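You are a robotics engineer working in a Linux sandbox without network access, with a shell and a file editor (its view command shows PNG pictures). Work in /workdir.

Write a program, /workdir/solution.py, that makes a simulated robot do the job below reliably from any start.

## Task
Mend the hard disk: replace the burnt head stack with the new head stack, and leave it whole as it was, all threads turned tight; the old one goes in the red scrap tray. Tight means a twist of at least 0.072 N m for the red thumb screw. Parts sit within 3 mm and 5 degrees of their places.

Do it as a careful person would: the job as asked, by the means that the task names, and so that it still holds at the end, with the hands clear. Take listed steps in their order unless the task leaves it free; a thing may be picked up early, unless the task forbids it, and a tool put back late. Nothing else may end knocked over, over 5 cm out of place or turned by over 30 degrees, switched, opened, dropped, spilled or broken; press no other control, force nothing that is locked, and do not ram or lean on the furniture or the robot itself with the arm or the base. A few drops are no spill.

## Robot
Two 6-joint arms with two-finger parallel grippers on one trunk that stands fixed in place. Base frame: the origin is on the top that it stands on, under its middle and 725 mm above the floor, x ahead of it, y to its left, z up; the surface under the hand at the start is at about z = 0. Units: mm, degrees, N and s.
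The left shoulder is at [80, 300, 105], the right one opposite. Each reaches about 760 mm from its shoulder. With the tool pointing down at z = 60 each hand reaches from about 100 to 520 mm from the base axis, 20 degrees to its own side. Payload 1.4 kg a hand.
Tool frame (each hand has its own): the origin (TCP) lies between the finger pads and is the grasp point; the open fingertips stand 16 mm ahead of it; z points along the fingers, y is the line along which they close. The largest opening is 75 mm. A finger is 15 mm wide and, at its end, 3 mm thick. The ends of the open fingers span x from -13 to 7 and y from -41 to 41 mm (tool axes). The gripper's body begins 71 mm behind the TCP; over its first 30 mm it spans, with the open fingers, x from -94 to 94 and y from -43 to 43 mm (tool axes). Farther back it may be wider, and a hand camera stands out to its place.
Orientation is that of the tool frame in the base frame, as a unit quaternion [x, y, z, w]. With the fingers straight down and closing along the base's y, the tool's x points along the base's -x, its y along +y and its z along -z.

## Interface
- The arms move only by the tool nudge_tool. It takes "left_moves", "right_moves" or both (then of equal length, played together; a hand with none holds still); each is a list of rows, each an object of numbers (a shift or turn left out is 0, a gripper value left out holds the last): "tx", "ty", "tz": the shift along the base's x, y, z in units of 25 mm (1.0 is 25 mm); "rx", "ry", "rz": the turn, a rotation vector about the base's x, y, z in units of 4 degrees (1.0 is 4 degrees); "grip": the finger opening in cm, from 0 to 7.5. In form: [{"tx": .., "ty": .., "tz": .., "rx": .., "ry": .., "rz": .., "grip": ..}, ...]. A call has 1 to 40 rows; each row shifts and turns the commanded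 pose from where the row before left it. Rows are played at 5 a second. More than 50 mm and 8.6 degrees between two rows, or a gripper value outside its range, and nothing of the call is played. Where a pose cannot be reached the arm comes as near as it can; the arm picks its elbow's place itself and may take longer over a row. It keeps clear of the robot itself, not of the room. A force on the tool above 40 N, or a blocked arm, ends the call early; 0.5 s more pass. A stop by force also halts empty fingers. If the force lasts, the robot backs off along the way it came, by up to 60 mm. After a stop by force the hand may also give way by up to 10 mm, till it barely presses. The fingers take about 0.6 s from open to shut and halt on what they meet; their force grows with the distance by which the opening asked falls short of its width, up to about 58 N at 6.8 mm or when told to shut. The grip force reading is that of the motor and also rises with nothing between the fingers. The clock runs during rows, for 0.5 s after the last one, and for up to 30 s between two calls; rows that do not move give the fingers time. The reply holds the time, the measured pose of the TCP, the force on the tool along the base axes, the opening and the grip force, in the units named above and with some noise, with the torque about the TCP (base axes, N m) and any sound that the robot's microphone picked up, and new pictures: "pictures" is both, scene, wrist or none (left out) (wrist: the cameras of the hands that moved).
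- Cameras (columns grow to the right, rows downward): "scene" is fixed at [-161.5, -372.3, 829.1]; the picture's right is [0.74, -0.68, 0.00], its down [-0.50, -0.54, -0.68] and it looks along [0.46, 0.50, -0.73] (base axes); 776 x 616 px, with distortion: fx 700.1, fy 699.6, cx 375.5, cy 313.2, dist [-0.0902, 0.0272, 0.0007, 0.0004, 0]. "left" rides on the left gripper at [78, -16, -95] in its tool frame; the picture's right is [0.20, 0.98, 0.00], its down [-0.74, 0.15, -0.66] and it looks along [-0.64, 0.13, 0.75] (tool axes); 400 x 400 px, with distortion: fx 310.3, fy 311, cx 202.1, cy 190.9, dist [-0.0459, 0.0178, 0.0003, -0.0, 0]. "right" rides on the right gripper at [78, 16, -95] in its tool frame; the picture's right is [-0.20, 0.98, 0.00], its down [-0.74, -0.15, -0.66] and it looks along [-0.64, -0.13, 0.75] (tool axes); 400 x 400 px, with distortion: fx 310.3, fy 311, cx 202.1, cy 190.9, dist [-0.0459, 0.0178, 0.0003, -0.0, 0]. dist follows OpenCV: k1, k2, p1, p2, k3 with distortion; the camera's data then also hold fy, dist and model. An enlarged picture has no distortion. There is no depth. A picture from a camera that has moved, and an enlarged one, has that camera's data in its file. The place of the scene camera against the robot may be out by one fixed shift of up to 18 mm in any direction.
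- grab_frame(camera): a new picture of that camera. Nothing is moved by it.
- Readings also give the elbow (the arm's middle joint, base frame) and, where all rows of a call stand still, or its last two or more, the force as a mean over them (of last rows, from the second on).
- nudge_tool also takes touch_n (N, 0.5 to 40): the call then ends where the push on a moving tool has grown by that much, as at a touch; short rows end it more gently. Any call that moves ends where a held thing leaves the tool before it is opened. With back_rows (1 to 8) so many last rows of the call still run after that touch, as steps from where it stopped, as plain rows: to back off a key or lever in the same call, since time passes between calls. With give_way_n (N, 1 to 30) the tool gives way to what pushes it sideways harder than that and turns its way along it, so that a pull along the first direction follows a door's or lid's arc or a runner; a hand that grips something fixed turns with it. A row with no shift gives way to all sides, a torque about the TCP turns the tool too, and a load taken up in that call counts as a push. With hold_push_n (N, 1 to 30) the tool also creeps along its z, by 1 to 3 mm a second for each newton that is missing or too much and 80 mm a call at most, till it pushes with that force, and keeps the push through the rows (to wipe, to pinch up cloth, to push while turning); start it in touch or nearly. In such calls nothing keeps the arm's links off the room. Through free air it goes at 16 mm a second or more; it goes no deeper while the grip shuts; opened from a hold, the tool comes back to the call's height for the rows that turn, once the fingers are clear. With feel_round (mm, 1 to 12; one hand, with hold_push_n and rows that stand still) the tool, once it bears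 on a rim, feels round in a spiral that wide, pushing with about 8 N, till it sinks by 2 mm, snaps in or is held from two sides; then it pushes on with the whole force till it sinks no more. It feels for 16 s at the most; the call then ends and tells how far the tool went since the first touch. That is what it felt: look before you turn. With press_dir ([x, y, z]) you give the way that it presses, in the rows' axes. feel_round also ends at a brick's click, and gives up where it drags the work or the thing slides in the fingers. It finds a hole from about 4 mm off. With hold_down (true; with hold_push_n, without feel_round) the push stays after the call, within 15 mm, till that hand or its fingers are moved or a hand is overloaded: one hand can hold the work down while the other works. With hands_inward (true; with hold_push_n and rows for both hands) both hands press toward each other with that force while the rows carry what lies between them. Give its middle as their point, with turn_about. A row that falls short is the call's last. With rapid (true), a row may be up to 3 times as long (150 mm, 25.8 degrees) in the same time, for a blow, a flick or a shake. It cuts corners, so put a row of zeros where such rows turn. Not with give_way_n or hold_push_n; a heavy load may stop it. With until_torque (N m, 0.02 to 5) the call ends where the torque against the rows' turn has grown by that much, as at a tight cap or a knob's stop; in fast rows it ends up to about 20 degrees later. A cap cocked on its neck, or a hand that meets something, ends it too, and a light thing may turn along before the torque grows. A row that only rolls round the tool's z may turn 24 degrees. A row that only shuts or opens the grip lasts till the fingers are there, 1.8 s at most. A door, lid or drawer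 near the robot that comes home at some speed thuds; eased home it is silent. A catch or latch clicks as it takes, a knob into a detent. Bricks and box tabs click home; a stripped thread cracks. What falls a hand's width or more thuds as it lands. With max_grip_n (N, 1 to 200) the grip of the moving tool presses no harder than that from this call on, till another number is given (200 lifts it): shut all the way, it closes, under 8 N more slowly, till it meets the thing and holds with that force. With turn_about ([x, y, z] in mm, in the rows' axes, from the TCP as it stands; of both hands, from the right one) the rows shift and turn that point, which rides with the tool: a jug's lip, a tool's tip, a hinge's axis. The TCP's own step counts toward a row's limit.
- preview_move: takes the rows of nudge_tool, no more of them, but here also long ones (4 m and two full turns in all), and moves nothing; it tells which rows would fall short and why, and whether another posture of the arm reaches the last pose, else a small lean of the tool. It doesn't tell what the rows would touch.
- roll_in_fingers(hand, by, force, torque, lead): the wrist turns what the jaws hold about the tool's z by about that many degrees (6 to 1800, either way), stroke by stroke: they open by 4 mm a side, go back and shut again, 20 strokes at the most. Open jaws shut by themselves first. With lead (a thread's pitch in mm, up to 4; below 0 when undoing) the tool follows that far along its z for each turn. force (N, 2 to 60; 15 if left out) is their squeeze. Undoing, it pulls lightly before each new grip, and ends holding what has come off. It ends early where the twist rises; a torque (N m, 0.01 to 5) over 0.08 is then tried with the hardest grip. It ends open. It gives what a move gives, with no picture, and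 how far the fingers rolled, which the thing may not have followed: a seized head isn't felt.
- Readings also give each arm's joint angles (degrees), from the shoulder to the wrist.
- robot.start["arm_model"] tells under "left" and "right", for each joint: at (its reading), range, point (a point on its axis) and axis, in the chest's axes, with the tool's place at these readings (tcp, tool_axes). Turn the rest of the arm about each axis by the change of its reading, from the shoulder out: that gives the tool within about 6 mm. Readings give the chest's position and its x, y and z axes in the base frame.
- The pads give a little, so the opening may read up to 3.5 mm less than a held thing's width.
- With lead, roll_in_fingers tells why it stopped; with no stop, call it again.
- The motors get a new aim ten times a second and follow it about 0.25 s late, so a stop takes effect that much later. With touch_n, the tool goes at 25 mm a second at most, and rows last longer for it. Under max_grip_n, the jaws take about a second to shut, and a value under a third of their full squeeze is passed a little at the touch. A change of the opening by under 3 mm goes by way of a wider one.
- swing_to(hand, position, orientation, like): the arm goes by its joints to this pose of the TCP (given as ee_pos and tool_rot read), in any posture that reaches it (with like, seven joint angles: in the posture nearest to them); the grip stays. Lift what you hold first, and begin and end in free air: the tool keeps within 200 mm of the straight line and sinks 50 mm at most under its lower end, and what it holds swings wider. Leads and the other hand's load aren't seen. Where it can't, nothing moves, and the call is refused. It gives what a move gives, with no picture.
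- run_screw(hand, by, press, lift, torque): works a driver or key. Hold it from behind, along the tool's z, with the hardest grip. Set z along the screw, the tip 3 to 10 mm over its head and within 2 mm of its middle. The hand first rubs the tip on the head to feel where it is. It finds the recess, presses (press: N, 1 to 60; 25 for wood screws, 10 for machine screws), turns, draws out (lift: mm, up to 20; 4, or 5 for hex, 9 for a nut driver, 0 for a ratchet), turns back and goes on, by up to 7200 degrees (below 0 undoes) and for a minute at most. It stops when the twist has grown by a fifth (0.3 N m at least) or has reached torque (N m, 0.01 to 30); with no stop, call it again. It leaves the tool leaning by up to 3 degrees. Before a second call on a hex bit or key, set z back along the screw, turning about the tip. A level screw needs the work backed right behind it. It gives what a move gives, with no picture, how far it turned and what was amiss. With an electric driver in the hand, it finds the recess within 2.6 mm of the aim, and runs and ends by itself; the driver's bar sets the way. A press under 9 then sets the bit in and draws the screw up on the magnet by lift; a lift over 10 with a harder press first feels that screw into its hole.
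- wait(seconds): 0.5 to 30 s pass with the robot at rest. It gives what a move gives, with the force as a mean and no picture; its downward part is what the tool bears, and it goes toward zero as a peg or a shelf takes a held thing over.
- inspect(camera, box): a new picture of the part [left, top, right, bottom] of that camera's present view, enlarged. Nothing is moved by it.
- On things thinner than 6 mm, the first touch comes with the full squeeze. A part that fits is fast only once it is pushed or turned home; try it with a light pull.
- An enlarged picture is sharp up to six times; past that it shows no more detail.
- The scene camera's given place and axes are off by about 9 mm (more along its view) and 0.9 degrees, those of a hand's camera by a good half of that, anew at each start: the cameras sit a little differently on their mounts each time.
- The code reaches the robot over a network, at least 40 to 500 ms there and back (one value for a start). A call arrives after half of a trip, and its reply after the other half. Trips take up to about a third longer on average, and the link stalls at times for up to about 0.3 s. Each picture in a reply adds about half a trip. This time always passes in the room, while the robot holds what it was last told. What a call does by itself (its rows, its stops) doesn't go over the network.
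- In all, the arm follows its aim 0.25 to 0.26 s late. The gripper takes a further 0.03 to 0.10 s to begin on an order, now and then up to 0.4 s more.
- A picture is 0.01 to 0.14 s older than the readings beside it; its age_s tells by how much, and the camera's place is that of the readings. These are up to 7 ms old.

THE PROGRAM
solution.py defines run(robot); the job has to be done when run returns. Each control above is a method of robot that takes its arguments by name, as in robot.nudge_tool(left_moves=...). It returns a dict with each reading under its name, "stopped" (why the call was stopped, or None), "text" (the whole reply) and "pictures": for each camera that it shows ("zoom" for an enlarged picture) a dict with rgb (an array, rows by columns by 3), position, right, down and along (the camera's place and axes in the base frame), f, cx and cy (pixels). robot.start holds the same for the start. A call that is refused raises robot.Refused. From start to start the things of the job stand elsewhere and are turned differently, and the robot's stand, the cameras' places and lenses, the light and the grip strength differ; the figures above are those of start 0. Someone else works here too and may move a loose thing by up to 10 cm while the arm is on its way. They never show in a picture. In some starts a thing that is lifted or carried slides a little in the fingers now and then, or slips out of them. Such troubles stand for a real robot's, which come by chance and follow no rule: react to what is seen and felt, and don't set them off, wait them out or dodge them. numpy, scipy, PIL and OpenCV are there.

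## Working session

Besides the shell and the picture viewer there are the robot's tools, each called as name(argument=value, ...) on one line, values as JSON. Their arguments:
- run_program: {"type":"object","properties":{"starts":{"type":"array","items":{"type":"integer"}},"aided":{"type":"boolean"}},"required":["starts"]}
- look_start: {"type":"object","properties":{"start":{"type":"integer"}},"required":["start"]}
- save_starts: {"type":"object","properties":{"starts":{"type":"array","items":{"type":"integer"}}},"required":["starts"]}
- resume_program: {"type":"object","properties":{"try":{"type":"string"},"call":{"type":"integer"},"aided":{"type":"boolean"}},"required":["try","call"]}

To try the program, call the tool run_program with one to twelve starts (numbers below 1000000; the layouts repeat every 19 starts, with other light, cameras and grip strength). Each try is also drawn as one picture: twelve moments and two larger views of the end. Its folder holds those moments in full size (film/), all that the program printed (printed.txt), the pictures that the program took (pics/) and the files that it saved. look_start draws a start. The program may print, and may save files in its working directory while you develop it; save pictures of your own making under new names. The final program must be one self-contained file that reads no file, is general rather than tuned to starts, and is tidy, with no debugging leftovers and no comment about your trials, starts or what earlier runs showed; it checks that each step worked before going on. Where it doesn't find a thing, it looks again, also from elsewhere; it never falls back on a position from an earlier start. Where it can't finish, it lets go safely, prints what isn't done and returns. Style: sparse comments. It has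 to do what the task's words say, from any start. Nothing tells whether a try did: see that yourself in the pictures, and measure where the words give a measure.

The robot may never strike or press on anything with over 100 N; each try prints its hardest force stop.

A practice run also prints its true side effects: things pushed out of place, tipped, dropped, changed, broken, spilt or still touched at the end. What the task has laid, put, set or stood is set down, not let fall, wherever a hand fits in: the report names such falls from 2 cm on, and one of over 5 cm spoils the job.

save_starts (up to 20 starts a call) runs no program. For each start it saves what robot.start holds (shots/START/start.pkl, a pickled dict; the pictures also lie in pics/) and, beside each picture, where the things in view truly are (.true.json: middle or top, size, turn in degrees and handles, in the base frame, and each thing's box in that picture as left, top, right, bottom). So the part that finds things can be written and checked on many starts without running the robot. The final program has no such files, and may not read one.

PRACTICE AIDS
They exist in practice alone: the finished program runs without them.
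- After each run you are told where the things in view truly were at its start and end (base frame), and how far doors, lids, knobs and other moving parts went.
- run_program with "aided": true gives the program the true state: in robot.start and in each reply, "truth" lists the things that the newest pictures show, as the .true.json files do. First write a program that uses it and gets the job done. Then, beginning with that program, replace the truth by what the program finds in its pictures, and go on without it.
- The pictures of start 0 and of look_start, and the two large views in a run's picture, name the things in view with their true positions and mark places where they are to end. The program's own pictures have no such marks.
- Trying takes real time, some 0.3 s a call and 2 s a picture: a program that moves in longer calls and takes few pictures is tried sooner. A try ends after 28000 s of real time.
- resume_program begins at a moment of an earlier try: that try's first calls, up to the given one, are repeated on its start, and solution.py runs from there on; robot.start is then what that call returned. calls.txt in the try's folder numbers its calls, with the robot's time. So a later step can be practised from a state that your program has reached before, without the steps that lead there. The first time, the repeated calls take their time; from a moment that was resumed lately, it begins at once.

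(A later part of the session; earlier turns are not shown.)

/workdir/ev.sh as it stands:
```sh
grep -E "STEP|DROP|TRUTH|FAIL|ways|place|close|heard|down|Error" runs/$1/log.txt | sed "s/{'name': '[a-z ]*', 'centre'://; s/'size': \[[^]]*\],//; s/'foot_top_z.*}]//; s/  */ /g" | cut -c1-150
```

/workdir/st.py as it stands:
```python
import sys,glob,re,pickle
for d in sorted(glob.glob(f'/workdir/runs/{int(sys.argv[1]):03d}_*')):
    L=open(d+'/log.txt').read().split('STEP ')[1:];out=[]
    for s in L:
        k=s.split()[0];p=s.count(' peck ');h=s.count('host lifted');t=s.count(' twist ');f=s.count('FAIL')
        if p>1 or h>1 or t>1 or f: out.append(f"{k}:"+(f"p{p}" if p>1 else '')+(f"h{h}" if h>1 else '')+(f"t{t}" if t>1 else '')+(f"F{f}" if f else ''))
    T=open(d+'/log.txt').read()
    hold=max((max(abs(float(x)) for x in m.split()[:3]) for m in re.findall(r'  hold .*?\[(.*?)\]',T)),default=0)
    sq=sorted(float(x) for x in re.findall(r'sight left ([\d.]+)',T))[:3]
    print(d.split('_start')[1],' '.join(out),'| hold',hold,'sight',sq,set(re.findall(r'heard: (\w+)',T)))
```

run_program(starts=[224,225,226,227,228,229,230,231,232,233,234,235])

```text
start 224: the program ran to its end; ended at 1823 s after 828 calls; force stops 0; side effects: none; picture: runs/040_start224/film.png
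truly, at the start (base frame, mm): new head stack middle [320.0, -153.0, 7.0], turned 75.0 degrees; hard disk cover middle [260.0, 0.0, 32.0], turned -90.0 degrees; red thumb screw middle [194.0, 44.0, 34.0], turned -90.0 degrees; red thumb screw middle [326.0, 43.0, 34.0], turned -90.0 degrees; red thumb screw middle [194.0, -43.0, 34.0], turned -90.0 degrees; red thumb screw middle [326.0, -44.0, 34.0], turned -90.0 degrees; red scrap tray top [395.0, 160.0, 4.0], turned -90.0 degrees; slim laptop drive middle [415.0, -350.0, 23.0], turned -90.0 degrees; drive rest middle [415.0, -350.0, 9.0], turned -90.0 degrees; red scrap tray middle [395.0, 160.0, 12.0], turned -90.0 degrees; yellow shock pad middle [410.0, -445.0, 3.0], turned -96.0 degrees; orange sealing frame middle [252.0, -355.0, 7.0], turned -88.0 degrees; screw holder middle [290.0, 165.0, 6.0], turned -90.0 degrees; head stack stand middle [208.0, 165.0, 12.0], turned -90.0 degrees; bridge board middle [390.0, -520.0, 8.0], turned -85.0 degrees; rugged case shell middle [260.0, -520.0, 23.0], turned -90.0 degrees
truly, at the end (base frame, mm): hard disk cover middle [260.0, 0.0, 32.0], turned -90.0 degrees; red thumb screw middle [194.0, 44.0, 34.0], turned -22.0 degrees; red thumb screw middle [326.0, 43.0, 34.0], turned -35.0 degrees; red thumb screw middle [194.0, -43.0, 34.0], turned 60.0 degrees; red thumb screw middle [326.0, -44.0, 34.0], turned 64.0 degrees; burnt head stack middle [395.0, 156.0, 11.0], turned -70.0 degrees; red scrap tray top [395.0, 160.0, 4.0], turned -90.0 degrees; rugged case shell middle [260.0, -520.0, 23.0], turned -90.0 degrees; bridge board middle [390.0, -520.0, 8.0], turned -85.0 degrees; yellow shock pad middle [410.0, -445.0, 3.0], turned -96.0 degrees; rugged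 case lid middle [252.0, -685.0, 6.0], turned -92.0 degrees; orange sealing frame middle [252.0, -355.0, 7.0], turned -88.0 degrees; folded teal t-shirt middle [224.0, 578.0, 29.0], turned -89.0 degrees; slim laptop drive middle [415.0, -350.0, 23.0], turned -90.0 degrees; drive rest middle [415.0, -350.0, 9.0], turned -90.0 degrees; portable drive leaflet middle [584.0, -520.0, 133.0], turned -90.0 degrees
The disk is mended.

start 225: the program ran to its end; ended at 1792 s after 808 calls; force stops 0; side effects: none; picture: runs/040_start225/film.png
truly, at the start (base frame, mm): new head stack middle [125.0, 29.0, 7.0], turned -30.0 degrees; hard disk cover middle [310.0, 50.0, 32.0], turned -90.0 degrees; red thumb screw middle [244.0, 94.0, 34.0], turned -90.0 degrees; red thumb screw middle [376.0, 93.0, 34.0], turned -90.0 degrees; red thumb screw middle [244.0, 7.0, 34.0], turned -90.0 degrees; red thumb screw middle [376.0, 6.0, 34.0], turned -90.0 degrees; red scrap tray top [445.0, 210.0, 4.0], turned -90.0 degrees; slim laptop drive middle [465.0, -300.0, 23.0], turned -90.0 degrees; red scrap tray middle [445.0, 210.0, 12.0], turned -90.0 degrees; screw holder middle [340.0, 215.0, 6.0], turned -90.0 degrees; orange sealing frame middle [302.0, -305.0, 7.0], turned -88.0 degrees; yellow shock pad middle [460.0, -395.0, 3.0], turned -96.0 degrees; head stack stand middle [258.0, 215.0, 12.0], turned -90.0 degrees; bridge board middle [440.0, -470.0, 8.0], turned -85.0 degrees; rugged case shell middle [310.0, -470.0, 23.0], turned -90.0 degrees; hard disk body middle [310.0, 50.0, 17.0], turned -90.0 degrees
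truly, at the end (base frame, mm): hard disk cover middle [309.0, 50.0, 32.0], turned -90.0 degrees; red thumb screw middle [244.0, 94.0, 34.0], turned -40.0 degrees; red thumb screw middle [376.0, 93.0, 34.0], turned -38.0 degrees; red thumb screw middle [244.0, 7.0, 34.0], turned 50.0 degrees; red thumb screw middle [376.0, 6.0, 34.0], turned 67.0 degrees; burnt head stack middle [442.0, 208.0, 11.0], turned -69.0 degrees; red scrap tray top [445.0, 210.0, 4.0], turned -90.0 degrees; rugged case shell middle [310.0, -470.0, 23.0], turned -90.0 degrees; folded teal t-shirt middle [274.0, 628.0, 29.0], turned -89.0 degrees; folded teal t-shirt middle [281.0, 631.0, 9.0], turned -91.0 degrees; rugged case lid middle [302.0, -635.0, 6.0], turned -92.0 degrees; bridge board middle [440.0, -470.0, 8.0], turned -85.0 degrees; orange sealing frame middle [302.0, -305.0, 7.0], turned -88.0 degrees; slim laptop drive middle [465.0, -300.0, 23.0], turned -90.0 degrees; portable drive leaflet middle [634.0, -470.0, 133.0], turned -90.0 degrees; screw holder middle [339.0, 216.0, 6.0], turned -90.0 degrees
The disk is mended.

start 226: the program ran to its end; ended at 1742 s after 835 calls; force stops 0; side effects: none; picture: runs/040_start226/film.png
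truly, at the start (base frame, mm): new head stack middle [130.0, 192.0, 9.0], turned -112.0 degrees; hard disk cover middle [260.0, 0.0, 32.0], turned -90.0 degrees; red thumb screw middle [194.0, 44.0, 34.0], turned -90.0 degrees; red thumb screw middle [326.0, 43.0, 34.0], turned -90.0 degrees; red thumb screw middle [194.0, -43.0, 34.0], turned -90.0 degrees; red thumb screw middle [326.0, -44.0, 34.0], turned -90.0 degrees; red scrap tray top [395.0, 160.0, 4.0], turned -90.0 degrees; slim laptop drive middle [415.0, -350.0, 23.0], turned -90.0 degrees; red scrap tray middle [395.0, 160.0, 12.0], turned -90.0 degrees; yellow shock pad middle [410.0, -445.0, 3.0], turned -96.0 degrees; orange sealing frame middle [252.0, -355.0, 7.0], turned -88.0 degrees; screw holder middle [290.0, 165.0, 6.0], turned -90.0 degrees; hard disk leaflet middle [571.0, 98.0, 133.0], turned -92.0 degrees; portable drive leaflet middle [584.0, -520.0, 133.0], turned -90.0 degrees; head stack stand middle [167.0, 143.0, 12.0], turned -95.0 degrees; hard disk body middle [260.0, 0.0, 17.0], turned -90.0 degrees
truly, at the end (base frame, mm): hard disk cover middle [261.0, 0.0, 32.0], turned -90.0 degrees; red thumb screw middle [194.0, 44.0, 34.0], turned -4.0 degrees; red thumb screw middle [326.0, 43.0, 34.0], turned -38.0 degrees; red thumb screw middle [194.0, -43.0, 34.0], turned 56.0 degrees; red thumb screw middle [326.0, -44.0, 34.0], turned 53.0 degrees; burnt head stack middle [397.0, 157.0, 11.0], turned -69.0 degrees; red scrap tray top [395.0, 160.0, 4.0], turned -90.0 degrees; rugged case shell middle [260.0, -520.0, 23.0], turned -90.0 degrees; folded teal t-shirt middle [224.0, 578.0, 29.0], turned -89.0 degrees; folded teal t-shirt middle [231.0, 581.0, 9.0], turned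 -91.0 degrees; bridge board middle [390.0, -520.0, 8.0], turned -85.0 degrees; yellow shock pad middle [410.0, -445.0, 3.0], turned -96.0 degrees; rugged case lid middle [252.0, -685.0, 6.0], turned -92.0 degrees; slim laptop drive middle [415.0, -350.0, 23.0], turned -90.0 degrees; portable drive leaflet middle [584.0, -520.0, 133.0], turned -90.0 degrees; screw holder middle [286.0, 163.0, 6.0], turned -89.0 degrees
The disk is mended.

start 227: the program ran to its end; ended at 1684 s after 792 calls; force stops 0; side effects: none; picture: runs/040_start227/film.png
truly, at the start (base frame, mm): new head stack middle [115.0, 84.0, 7.0], turned 45.0 degrees; hard disk cover middle [260.0, 100.0, 32.0], turned -90.0 degrees; red thumb screw middle [194.0, 144.0, 34.0], turned -90.0 degrees; red thumb screw middle [326.0, 143.0, 34.0], turned -90.0 degrees; red thumb screw middle [194.0, 57.0, 34.0], turned -90.0 degrees; red thumb screw middle [326.0, 56.0, 34.0], turned -90.0 degrees; red scrap tray top [395.0, 260.0, 4.0], turned -90.0 degrees; slim laptop drive middle [415.0, -250.0, 23.0], turned -90.0 degrees; red scrap tray middle [395.0, 260.0, 12.0], turned -90.0 degrees; yellow shock pad middle [410.0, -345.0, 3.0], turned -96.0 degrees; screw holder middle [290.0, 265.0, 6.0], turned -90.0 degrees; bridge board middle [390.0, -420.0, 8.0], turned -85.0 degrees; orange sealing frame middle [252.0, -255.0, 7.0], turned -88.0 degrees; rugged case shell middle [260.0, -420.0, 23.0], turned -90.0 degrees; head stack stand middle [208.0, 265.0, 12.0], turned -90.0 degrees; portable drive leaflet middle [584.0, -420.0, 133.0], turned -90.0 degrees
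truly, at the end (base frame, mm): hard disk cover middle [260.0, 100.0, 32.0], turned -90.0 degrees; red thumb screw middle [194.0, 144.0, 34.0], turned -47.0 degrees; red thumb screw middle [326.0, 143.0, 34.0], turned -50.0 degrees; red thumb screw middle [194.0, 57.0, 34.0], turned 43.0 degrees; red thumb screw middle [326.0, 56.0, 34.0], turned 49.0 degrees; burnt head stack middle [395.0, 257.0, 11.0], turned -69.0 degrees; red scrap tray top [395.0, 260.0, 4.0], turned -90.0 degrees; rugged case lid middle [252.0, -585.0, 6.0], turned -92.0 degrees; rugged case shell middle [260.0, -420.0, 23.0], turned -90.0 degrees; folded teal t-shirt middle [224.0, 678.0, 29.0], turned -89.0 degrees; bridge board middle [390.0, -420.0, 8.0], turned -85.0 degrees; folded teal t-shirt middle [231.0, 681.0, 9.0], turned -91.0 degrees; screw holder middle [287.0, 267.0, 6.0], turned -89.0 degrees; portable drive leaflet middle [584.0, -420.0, 133.0], turned -90.0 degrees; head stack stand middle [208.0, 265.0, 12.0], turned -90.0 degrees; orange sealing frame middle [252.0, -255.0, 7.0], turned -88.0 degrees
The disk is mended.

start 228: the program ran to its end; ended at 234 s after 96 calls; force stops 0; side effects: none; picture: runs/040_start228/film.png
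truly, at the start (base frame, mm): new head stack middle [102.0, 44.0, 7.0], turned 82.0 degrees; hard disk cover middle [260.0, 0.0, 32.0], turned -90.0 degrees; red thumb screw middle [194.0, 44.0, 34.0], turned -90.0 degrees; red thumb screw middle [326.0, 43.0, 34.0], turned -90.0 degrees; red thumb screw middle [194.0, -43.0, 34.0], turned -90.0 degrees; red thumb screw middle [326.0, -44.0, 34.0], turned -90.0 degrees; red scrap tray top [395.0, 160.0, 4.0], turned -90.0 degrees; slim laptop drive middle [415.0, -350.0, 23.0], turned -90.0 degrees; drive rest middle [415.0, -350.0, 9.0], turned -90.0 degrees; red scrap tray middle [395.0, 160.0, 12.0], turned -90.0 degrees; yellow shock pad middle [410.0, -445.0, 3.0], turned -96.0 degrees; orange sealing frame middle [252.0, -355.0, 7.0], turned -88.0 degrees; screw holder middle [290.0, 165.0, 6.0], turned -90.0 degrees; head stack stand middle [208.0, 165.0, 12.0], turned -90.0 degrees; bridge board middle [390.0, -520.0, 8.0], turned -85.0 degrees; rugged case shell middle [260.0, -520.0, 23.0], turned -90.0 degrees
truly, at the end (base frame, mm): new head stack middle [75.0, -41.0, 7.0], turned 85.0 degrees; hard disk cover middle [260.0, 0.0, 32.0], turned -90.0 degrees; red thumb screw middle [194.0, 44.0, 34.0], turned -90.0 degrees; red thumb screw middle [326.0, 43.0, 34.0], turned -90.0 degrees; red thumb screw middle [194.0, -43.0, 34.0], turned -90.0 degrees; red thumb screw middle [326.0, -44.0, 34.0], turned -90.0 degrees; red scrap tray top [395.0, 160.0, 4.0], turned -90.0 degrees; rugged case shell middle [260.0, -520.0, 23.0], turned -90.0 degrees; bridge board middle [390.0, -520.0, 8.0], turned -85.0 degrees; yellow shock pad middle [410.0, -445.0, 3.0], turned -96.0 degrees; rugged case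 lid middle [252.0, -685.0, 6.0], turned -92.0 degrees; orange sealing frame middle [252.0, -355.0, 7.0], turned -88.0 degrees; slim laptop drive middle [415.0, -350.0, 23.0], turned -90.0 degrees; drive rest middle [415.0, -350.0, 9.0], turned -90.0 degrees; portable drive leaflet middle [584.0, -520.0, 133.0], turned -90.0 degrees
Trouble in the step 'lay the new head stack ready': the new head stack is not seen where it was.
Trouble in the step 'lay the new head stack ready': no hand can move the new head stack to a free spot.
Trouble in the step 'lay the new head stack ready': no hand can move the new head stack to a free spot.
Trouble in the step 'lay the new head stack ready': no hand can move the new head stack to a free spot.
Trouble in the step 'lay the new head stack ready': no hand can move the new head stack to a free spot.
Trouble in the step 'lay the new head stack ready': no hand can move the new head stack to a free spot.
Trouble in the step 'lay the new head stack ready': no hand can move the new head stack to a free spot.
Trouble in the step 'lay the new head stack ready': no hand can move the new head stack to a free spot.
Not done: lay the new head stack ready; find the screw holder; take out screw 1; take out screw 2; take out screw 3; take out screw 4; take off the cover; take off the magnet; put the burnt head stack in the tray; fit the new head stack; fit the magnet; fit the cover; fit and tighten screw 1; fit and tighten screw 2; fit and tighten screw 3; fit and tighten screw 4.

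start 229: the program ran to its end; ended at 1314 s after 666 calls; force stops 0; side effects: none; picture: runs/040_start229/film.png
truly, at the start (base frame, mm): new head stack middle [314.0, 104.0, 7.0], turned -176.0 degrees; hard disk cover middle [310.0, 0.0, 32.0], turned -90.0 degrees; red thumb screw middle [244.0, 44.0, 34.0], turned -90.0 degrees; red thumb screw middle [376.0, 43.0, 34.0], turned -90.0 degrees; red thumb screw middle [244.0, -43.0, 34.0], turned -90.0 degrees; red thumb screw middle [376.0, -44.0, 34.0], turned -90.0 degrees; red scrap tray top [445.0, 160.0, 4.0], turned -90.0 degrees; slim laptop drive middle [465.0, -350.0, 23.0], turned -90.0 degrees; orange sealing frame middle [302.0, -355.0, 7.0], turned -88.0 degrees; screw holder middle [340.0, 165.0, 6.0], turned -90.0 degrees; red scrap tray middle [445.0, 160.0, 12.0], turned -90.0 degrees; yellow shock pad middle [460.0, -445.0, 3.0], turned -96.0 degrees; head stack stand middle [258.0, 165.0, 12.0], turned -90.0 degrees; bridge board middle [440.0, -520.0, 8.0], turned -85.0 degrees; hard disk leaflet middle [629.0, 80.0, 133.0], turned -90.0 degrees; hard disk body middle [310.0, 0.0, 17.0], turned -90.0 degrees
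truly, at the end (base frame, mm): hard disk cover middle [310.0, 1.0, 32.0], turned -90.0 degrees; red thumb screw middle [244.0, 44.0, 34.0], turned -13.0 degrees; red thumb screw middle [338.0, 214.0, 15.0], turned 53.0 degrees; red thumb screw middle [339.0, 182.0, 15.0], turned 68.0 degrees; red thumb screw middle [271.0, -87.0, 11.0], turned 115.0 degrees; burnt head stack middle [442.0, 158.0, 11.0], turned -69.0 degrees; red scrap tray top [445.0, 160.0, 4.0], turned -90.0 degrees; folded teal t-shirt middle [274.0, 578.0, 29.0], turned -89.0 degrees; folded teal t-shirt middle [281.0, 581.0, 9.0], turned -91.0 degrees; rugged case shell middle [310.0, -520.0, 23.0], turned -90.0 degrees; bridge board middle [440.0, -520.0, 8.0], turned -85.0 degrees; orange sealing frame middle [302.0, -355.0, 7.0], turned -88.0 degrees; yellow shock pad middle [460.0, -445.0, 3.0], turned -96.0 degrees; rugged case lid middle [302.0, -685.0, 6.0], turned -92.0 degrees; slim laptop drive middle [465.0, -350.0, 23.0], turned -90.0 degrees; portable drive leaflet middle [634.0, -520.0, 133.0], turned -90.0 degrees
Trouble in the step 'fit and tighten screw 2': the place for the screw 2 is out of reach.
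Trouble in the step 'fit and tighten screw 2': the place for the screw 2 is out of reach.
Trouble in the step 'fit and tighten screw 2': the place for the screw 2 is out of reach.
Trouble in the step 'fit and tighten screw 2': the place for the screw 2 is out of reach.
Trouble in the step 'fit and tighten screw 2': the place for the screw 2 is out of reach.
Trouble in the step 'fit and tighten screw 2': the place for the screw 2 is out of reach.
Trouble in the step 'fit and tighten screw 2': the place for the screw 2 is out of reach.
Trouble in the step 'fit and tighten screw 2': the place for the screw 2 is out of reach.
Not done: fit and tighten screw 2; fit and tighten screw 3; fit and tighten screw 4.

start 230: the program ran to its end; ended at 2150 s after 860 calls; force stops 0; side effects: none; picture: runs/040_start230/film.png
truly, at the start (base frame, mm): new head stack middle [90.0, 79.0, 12.0], turned 1.0 degrees; hard disk cover middle [260.0, 0.0, 32.0], turned -90.0 degrees; red thumb screw middle [194.0, 44.0, 34.0], turned -90.0 degrees; red thumb screw middle [326.0, 43.0, 34.0], turned -90.0 degrees; red thumb screw middle [194.0, -43.0, 34.0], turned -90.0 degrees; red thumb screw middle [326.0, -44.0, 34.0], turned -90.0 degrees; red scrap tray top [403.0, 46.0, 4.0], turned -95.0 degrees; slim laptop drive middle [415.0, -350.0, 23.0], turned -90.0 degrees; yellow shock pad middle [410.0, -445.0, 3.0], turned -96.0 degrees; orange sealing frame middle [252.0, -355.0, 7.0], turned -88.0 degrees; screw holder middle [290.0, 165.0, 6.0], turned -90.0 degrees; bridge board middle [390.0, -520.0, 8.0], turned -85.0 degrees; red scrap tray middle [403.0, 46.0, 12.0], turned -95.0 degrees; rugged case shell middle [260.0, -520.0, 23.0],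 turned -90.0 degrees; portable drive leaflet middle [584.0, -520.0, 133.0], turned -90.0 degrees; hard disk leaflet middle [589.0, 25.0, 133.0], turned -91.0 degrees
truly, at the end (base frame, mm): hard disk cover middle [260.0, 0.0, 32.0], turned -90.0 degrees; red thumb screw middle [194.0, 44.0, 34.0], turned -4.0 degrees; red thumb screw middle [326.0, 43.0, 34.0], turned -30.0 degrees; red thumb screw middle [194.0, -43.0, 34.0], turned 59.0 degrees; red thumb screw middle [326.0, -44.0, 34.0], turned 57.0 degrees; burnt head stack middle [403.0, 44.0, 11.0], turned -74.0 degrees; red scrap tray top [403.0, 46.0, 4.0], turned -95.0 degrees; rugged case shell middle [260.0, -520.0, 23.0], turned -90.0 degrees; folded teal t-shirt middle [224.0, 578.0, 29.0], turned -89.0 degrees; bridge board middle [390.0, -520.0, 8.0], turned -85.0 degrees; folded teal t-shirt middle [231.0, 581.0, 9.0], turned -91.0 degrees; yellow shock pad middle [410.0, -445.0, 3.0], turned -96.0 degrees; rugged case lid middle [252.0, -685.0, 6.0], turned -92.0 degrees; orange sealing frame middle [252.0, -355.0, 7.0], turned -88.0 degrees; slim laptop drive middle [415.0, -350.0, 23.0], turned -90.0 degrees; portable drive leaflet middle [584.0, -520.0, 133.0], turned -90.0 degrees
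The disk is mended.

start 231: the program ran to its end; ended at 1721 s after 834 calls; force stops 0; side effects: none; picture: runs/040_start231/film.png
truly, at the start (base frame, mm): new head stack middle [267.0, -53.0, 7.0], turned -31.0 degrees; hard disk cover middle [260.0, 100.0, 32.0], turned -90.0 degrees; red thumb screw middle [194.0, 144.0, 34.0], turned -90.0 degrees; red thumb screw middle [326.0, 143.0, 34.0], turned -90.0 degrees; red thumb screw middle [194.0, 57.0, 34.0], turned -90.0 degrees; red thumb screw middle [326.0, 56.0, 34.0], turned -90.0 degrees; red scrap tray top [419.0, 122.0, 4.0], turned 93.0 degrees; slim laptop drive middle [415.0, -250.0, 23.0], turned -90.0 degrees; yellow shock pad middle [410.0, -345.0, 3.0], turned -96.0 degrees; screw holder middle [290.0, 265.0, 6.0], turned -90.0 degrees; bridge board middle [390.0, -420.0, 8.0], turned -85.0 degrees; orange sealing frame middle [252.0, -255.0, 7.0], turned -88.0 degrees; red scrap tray middle [419.0, 122.0, 12.0], turned 93.0 degrees; rugged case shell middle [260.0, -420.0, 23.0], turned -90.0 degrees; head stack stand middle [208.0, 265.0, 12.0], turned -90.0 degrees; portable drive leaflet middle [584.0, -420.0, 133.0], turned -90.0 degrees
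truly, at the end (base frame, mm): hard disk cover middle [259.0, 100.0, 32.0], turned -90.0 degrees; red thumb screw middle [194.0, 144.0, 34.0], turned -10.0 degrees; red thumb screw middle [326.0, 143.0, 34.0], turned -38.0 degrees; red thumb screw middle [194.0, 57.0, 34.0], turned 53.0 degrees; red thumb screw middle [326.0, 56.0, 34.0], turned 67.0 degrees; burnt head stack middle [415.0, 121.0, 11.0], turned -66.0 degrees; red scrap tray top [419.0, 122.0, 4.0], turned 93.0 degrees; rugged case lid middle [252.0, -585.0, 6.0], turned -92.0 degrees; rugged case shell middle [260.0, -420.0, 23.0], turned -90.0 degrees; folded teal t-shirt middle [224.0, 678.0, 29.0], turned -89.0 degrees; bridge board middle [390.0, -420.0, 8.0], turned -85.0 degrees; folded teal t-shirt middle [231.0, 681.0, 9.0], turned -91.0 degrees; yellow shock pad middle [410.0, -345.0, 3.0], turned -96.0 degrees; screw holder middle [286.0, 263.0, 6.0], turned -90.0 degrees; portable drive leaflet middle [584.0, -420.0, 133.0], turned -90.0 degrees; orange sealing frame middle [252.0, -255.0, 7.0], turned -88.0 degrees
The disk is mended.

start 232: the program ran to its end; ended at 1959 s after 869 calls; force stops 0; side effects: none; picture: runs/040_start232/film.png
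truly, at the start (base frame, mm): new head stack middle [121.0, 87.0, 7.0], turned -134.0 degrees; hard disk cover middle [310.0, 50.0, 32.0], turned -90.0 degrees; red thumb screw middle [244.0, 94.0, 34.0], turned -90.0 degrees; red thumb screw middle [376.0, 93.0, 34.0], turned -90.0 degrees; red thumb screw middle [244.0, 7.0, 34.0], turned -90.0 degrees; red thumb screw middle [376.0, 6.0, 34.0], turned -90.0 degrees; red scrap tray top [445.0, 210.0, 4.0], turned -90.0 degrees; slim laptop drive middle [465.0, -300.0, 23.0], turned -90.0 degrees; red scrap tray middle [445.0, 210.0, 12.0], turned -90.0 degrees; screw holder middle [340.0, 215.0, 6.0], turned -90.0 degrees; orange sealing frame middle [302.0, -305.0, 7.0], turned -88.0 degrees; yellow shock pad middle [460.0, -395.0, 3.0], turned -96.0 degrees; head stack stand middle [258.0, 215.0, 12.0], turned -90.0 degrees; bridge board middle [440.0, -470.0, 8.0], turned -85.0 degrees; rugged case shell middle [310.0, -470.0, 23.0], turned -90.0 degrees; hard disk body middle [310.0, 50.0, 17.0], turned -90.0 degrees
truly, at the end (base frame, mm): hard disk cover middle [311.0, 50.0, 32.0], turned -90.0 degrees; red thumb screw middle [244.0, 94.0, 34.0], turned -29.0 degrees; red thumb screw middle [376.0, 93.0, 34.0], turned -25.0 degrees; red thumb screw middle [244.0, 7.0, 34.0], turned 59.0 degrees; red thumb screw middle [376.0, 6.0, 34.0], turned 34.0 degrees; burnt head stack middle [442.0, 209.0, 11.0], turned -69.0 degrees; red scrap tray top [445.0, 210.0, 4.0], turned -90.0 degrees; folded teal t-shirt middle [274.0, 628.0, 29.0], turned -89.0 degrees; rugged case shell middle [310.0, -470.0, 23.0], turned -90.0 degrees; folded teal t-shirt middle [281.0, 631.0, 9.0], turned -91.0 degrees;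 rugged case lid middle [302.0, -635.0, 6.0], turned -92.0 degrees; bridge board middle [440.0, -470.0, 8.0], turned -85.0 degrees; orange sealing frame middle [302.0, -305.0, 7.0], turned -88.0 degrees; slim laptop drive middle [465.0, -300.0, 23.0], turned -90.0 degrees; portable drive leaflet middle [634.0, -470.0, 133.0], turned -90.0 degrees; screw holder middle [339.0, 215.0, 6.0], turned -90.0 degrees
The disk is mended.

start 233: the program ran to its end; ended at 2006 s after 810 calls; force stops 0; side effects: none; picture: runs/040_start233/film.png
truly, at the start (base frame, mm): new head stack middle [118.0, 5.0, 7.0], turned 165.0 degrees; hard disk cover middle [310.0, 50.0, 32.0], turned -90.0 degrees; red thumb screw middle [244.0, 94.0, 34.0], turned -90.0 degrees; red thumb screw middle [376.0, 93.0, 34.0], turned -90.0 degrees; red thumb screw middle [244.0, 7.0, 34.0], turned -90.0 degrees; red thumb screw middle [376.0, 6.0, 34.0], turned -90.0 degrees; red scrap tray top [445.0, 210.0, 4.0], turned -90.0 degrees; slim laptop drive middle [465.0, -300.0, 23.0], turned -90.0 degrees; red scrap tray middle [445.0, 210.0, 12.0], turned -90.0 degrees; screw holder middle [340.0, 215.0, 6.0], turned -90.0 degrees; orange sealing frame middle [302.0, -305.0, 7.0], turned -88.0 degrees; yellow shock pad middle [460.0, -395.0, 3.0], turned -96.0 degrees; head stack stand middle [258.0, 215.0, 12.0], turned -90.0 degrees; bridge board middle [440.0, -470.0, 8.0], turned -85.0 degrees; rugged case shell middle [310.0, -470.0, 23.0], turned -90.0 degrees; hard disk body middle [310.0, 50.0, 17.0], turned -90.0 degrees
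truly, at the end (base frame, mm): hard disk cover middle [311.0, 50.0, 32.0], turned -90.0 degrees; red thumb screw middle [244.0, 94.0, 34.0], turned -6.0 degrees; red thumb screw middle [376.0, 93.0, 34.0], turned -32.0 degrees; red thumb screw middle [244.0, 7.0, 34.0], turned 54.0 degrees; red thumb screw middle [376.0, 6.0, 34.0], turned 66.0 degrees; burnt head stack middle [441.0, 206.0, 11.0], turned -69.0 degrees; red scrap tray top [445.0, 210.0, 4.0], turned -90.0 degrees; folded teal t-shirt middle [274.0, 628.0, 29.0], turned -89.0 degrees; rugged case shell middle [310.0, -470.0, 23.0], turned -90.0 degrees; folded teal t-shirt middle [281.0, 631.0, 9.0], turned -91.0 degrees; rugged case lid middle [302.0, -635.0, 6.0], turned -92.0 degrees; bridge board middle [440.0, -470.0, 8.0], turned -85.0 degrees; orange sealing frame middle [302.0, -305.0, 7.0], turned -88.0 degrees; slim laptop drive middle [465.0, -300.0, 23.0], turned -90.0 degrees; portable drive leaflet middle [634.0, -470.0, 133.0], turned -90.0 degrees; screw holder middle [339.0, 216.0, 6.0], turned -90.0 degrees
The disk is mended.

start 234: the program ran to its end; ended at 1997 s after 933 calls; force stops 0; side effects: none; picture: runs/040_start234/film.png
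truly, at the start (base frame, mm): new head stack middle [290.0, -95.0, 7.0], turned 11.0 degrees; hard disk cover middle [210.0, 0.0, 32.0], turned -90.0 degrees; red thumb screw middle [144.0, 44.0, 34.0], turned -90.0 degrees; red thumb screw middle [276.0, 43.0, 34.0], turned -90.0 degrees; red thumb screw middle [144.0, -43.0, 34.0], turned -90.0 degrees; red thumb screw middle [276.0, -44.0, 34.0], turned -90.0 degrees; red scrap tray top [345.0, 160.0, 4.0], turned -90.0 degrees; slim laptop drive middle [365.0, -350.0, 23.0], turned -90.0 degrees; red scrap tray middle [345.0, 160.0, 12.0], turned -90.0 degrees; yellow shock pad middle [360.0, -445.0, 3.0], turned -96.0 degrees; screw holder middle [240.0, 165.0, 6.0], turned -90.0 degrees; orange sealing frame middle [202.0, -355.0, 7.0], turned -88.0 degrees; bridge board middle [340.0, -520.0, 8.0], turned -85.0 degrees; portable drive leaflet middle [534.0, -520.0, 133.0], turned -90.0 degrees; hard disk leaflet middle [517.0, 25.0, 133.0], turned -90.0 degrees; head stack stand middle [158.0, 165.0, 12.0], turned -90.0 degrees
truly, at the end (base frame, mm): hard disk cover middle [210.0, 0.0, 32.0], turned -90.0 degrees; red thumb screw middle [144.0, 44.0, 34.0], turned -9.0 degrees; red thumb screw middle [276.0, 43.0, 34.0], turned -32.0 degrees; red thumb screw middle [144.0, -43.0, 34.0], turned 54.0 degrees; red thumb screw middle [276.0, -44.0, 34.0], turned 58.0 degrees; burnt head stack middle [346.0, 156.0, 11.0], turned -69.0 degrees; red scrap tray top [345.0, 160.0, 4.0], turned -90.0 degrees; bridge board middle [340.0, -520.0, 8.0], turned -85.0 degrees; rugged case shell middle [210.0, -520.0, 23.0], turned -90.0 degrees; yellow shock pad middle [360.0, -445.0, 3.0], turned -96.0 degrees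; folded teal t-shirt middle [174.0, 578.0, 29.0], turned -89.0 degrees; folded teal t-shirt middle [181.0, 581.0, 9.0], turned -91.0 degrees; rugged case lid middle [202.0, -685.0, 6.0], turned -92.0 degrees; slim laptop drive middle [365.0, -350.0, 23.0], turned -90.0 degrees; portable drive leaflet middle [532.0, -567.0, 133.0], turned -91.0 degrees; orange sealing frame middle [202.0, -355.0, 7.0], turned -88.0 degrees
Trouble in the step 'lay the new head stack ready': the new head stack is not seen where it was.
Trouble in the step 'lay the new head stack ready': the fingers did not close on the new head stack.
The disk is mended.

start 235: the program ran to its end; ended at 1762 s after 833 calls; force stops 0; side effects: none; picture: runs/040_start235/film.png
truly, at the start (base frame, mm): new head stack middle [278.0, 132.0, 13.0], turned -90.0 degrees; hard disk cover middle [260.0, 0.0, 32.0], turned -90.0 degrees; red thumb screw middle [194.0, 44.0, 34.0], turned -90.0 degrees; red thumb screw middle [326.0, 43.0, 34.0], turned -90.0 degrees; red thumb screw middle [194.0, -43.0, 34.0], turned -90.0 degrees; red thumb screw middle [326.0, -44.0, 34.0], turned -90.0 degrees; red scrap tray top [395.0, 160.0, 4.0], turned -90.0 degrees; slim laptop drive middle [415.0, -350.0, 23.0], turned -90.0 degrees; red scrap tray middle [395.0, 160.0, 12.0], turned -90.0 degrees; yellow shock pad middle [410.0, -445.0, 3.0], turned -96.0 degrees; orange sealing frame middle [252.0, -355.0, 7.0], turned -88.0 degrees; screw holder middle [299.0, 156.0, 6.0], turned -87.0 degrees; head stack stand middle [208.0, 165.0, 12.0], turned -90.0 degrees; portable drive leaflet middle [584.0, -520.0, 133.0], turned -90.0 degrees; hard disk leaflet middle [561.0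, -3.0, 133.0], turned -91.0 degrees; hard disk body middle [260.0, 0.0, 17.0], turned -90.0 degrees
truly, at the end (base frame, mm): hard disk cover middle [260.0, 0.0, 32.0], turned -90.0 degrees; red thumb screw middle [194.0, 44.0, 34.0], turned -7.0 degrees; red thumb screw middle [326.0, 43.0, 34.0], turned -39.0 degrees; red thumb screw middle [194.0, -43.0, 34.0], turned 50.0 degrees; red thumb screw middle [326.0, -44.0, 34.0], turned 30.0 degrees; burnt head stack middle [396.0, 156.0, 11.0], turned -69.0 degrees; red scrap tray top [395.0, 160.0, 4.0], turned -90.0 degrees; rugged case shell middle [260.0, -520.0, 23.0], turned -90.0 degrees; folded teal t-shirt middle [224.0, 578.0, 29.0], turned -89.0 degrees; folded teal t-shirt middle [231.0, 581.0, 9.0], turned -91.0 degrees; bridge board middle [390.0, -520.0, 8.0], turned -85.0 degrees; yellow shock pad middle [410.0, -445.0, 3.0], turned -96.0 degrees; rugged case lid middle [252.0, -685.0, 6.0], turned -92.0 degrees; slim laptop drive middle [415.0, -350.0, 23.0], turned -90.0 degrees; portable drive leaflet middle [584.0, -520.0, 133.0], turned -90.0 degrees; screw holder middle [299.0, 157.0, 6.0], turned -87.0 degrees
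The disk is mended.
```

```bash
cd /workdir && python3 st.py 40; bash ev.sh 040_start229 | tail -50
```

```text
224  | hold 0.85 sight [0.75, 0.81, 0.81] {'snap', 'pop'}
225  | hold 1.17 sight [0.72, 0.73, 0.73] {'snap', 'pop'}
226  | hold 0.67 sight [0.74, 0.8, 0.81] {'snap', 'pop'}
227  | hold 0.77 sight [0.69, 0.78, 0.8] {'snap', 'pop'}
228 1:F8 | hold 0 sight [0.72, 0.9, 0.93] set()
229 14:F8 | hold 1.11 sight [0.71, 0.8, 0.83] {'snap', 'pop'}
230  | hold 1.13 sight [0.69, 0.75, 0.76] {'snap', 'pop'}
231 6:p2 | hold 0.66 sight [0.72, 0.72, 0.79] {'snap', 'pop'}
232 13:t2 14:p2 | hold 1.22 sight [0.69, 0.72, 0.72] {'snap', 'pop'}
233  | hold 0.93 sight [0.7, 0.74, 0.75] {'snap', 'pop'}
234 1:F2 3:p2 13:p2 | hold 1.18 sight [0.75, 0.77, 0.78] {'snap', 'pop'}
235  | hold 1.0 sight [0.65, 0.73, 0.74] {'snap', 'pop'}
STEP 0 find the disk calls 0 clock 0.0 #-1
STEP 1 lay the new head stack ready calls 25 clock None #18
ways 31 [0.03, 0.1, 0.13, 0.23, 0.29] #21
place left [ 0. 0. 12. 0. 0. 0.] to [195. 120.] 68.92 0.0 #22
 close new head stack 15.0 13.9 34.1 [ 0.81 -0.15 11.22] #25
 down [ 1.26 -0.31 0.45] #27
STEP 2 find the screw holder calls 60 clock None #30
STEP 3 take out screw 1 calls 62 clock None #31
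 close screw 1 14.5 13.6 27.8 [-0.53 0.97 16.78] #36
STEP 4 take out screw 2 calls 118 clock None #45
 close screw 2 14.5 13.6 27.8 [ 0.02 0.63 15.27] #50
STEP 5 take out screw 3 calls 183 clock None #59
 close screw 3 14.5 13.6 28.0 [ 0.05 0.06 15.04] #64
STEP 6 take out screw 4 calls 250 clock None #74
 close screw 4 14.5 13.6 28.5 [-0.08 -0.17 14.8 ] #79
STEP 7 take off the cover calls 311 clock None #88
place left [ 0. 0. 27.5 -6.28 -6.28 -89.84] to [ 240. -135.] -25.08 0.0 #89
 close cover 18.0 17.1 39.1 [ 0.53 0.11 27.17] #92
 down [-1.52 0.86 -1.97] #94
STEP 8 take off the magnet calls 335 clock None #95
place left [ 1.13 -0. 10.23 42.02 -0. 175.03] to [195. 0.] 43.92 0.0 #96
 close magnet 41.5 40.9 46.2 [ 1.38 -0.07 10.57] #103
 *** heard: pop #105
 down [-1.01 -0.36 -0.56] #107
STEP 9 put the burnt head stack in the tray calls 386 clock None #108
 close burnt head stack 16.0 13.9 34.3 [-2.16 -0.08 13.05] #112
 down [1.24 0.43 0.08] #118
STEP 10 fit the new head stack calls 421 clock None #119
 close new head stack 15.0 13.9 35.0 [-2.42 -0.37 12.42] #124
STEP 11 fit the magnet calls 454 clock None #132
 close magnet 41.5 40.9 46.8 [ 0.76 -0.05 10.88] #136
 *** heard: snap #142
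STEP 12 fit the cover calls 501 clock None #144
 close cover 18.0 17.1 40.4 [ 0.17 -0.43 27.36] #148
STEP 13 fit and tighten screw 1 calls 550 clock None #154
 close screw 1 14.5 13.6 28.5 [ 0.49 0.31 16.39] #158
STEP 14 fit and tighten screw 2 calls 625 clock 1238.5 #168
 close screw 2 14.5 13.9 28.1 [-0.5 0.03 16.96] #172
FAIL fit and tighten screw 2 the place for the screw 2 is out of reach #173
FAIL fit and tighten screw 2 the place for the screw 2 is out of reach #174
FAIL fit and tighten screw 2 the place for the screw 2 is out of reach #175
FAIL fit and tighten screw 2 the place for the screw 2 is out of reach #176
FAIL fit and tighten screw 2 the place for the screw 2 is out of reach #177
FAIL fit and tighten screw 2 the place for the screw 2 is out of reach #178
FAIL fit and tighten screw 2 the place for the screw 2 is out of reach #179
FAIL fit and tighten screw 2 the place for the screw 2 is out of reach #180
place left [-0.75 0.15 16.86 0.51 -7. -0.31] to [270. -90.] -0.08 0.0 #181
 down [-1.99 0.58 -0.3 ] #182
```

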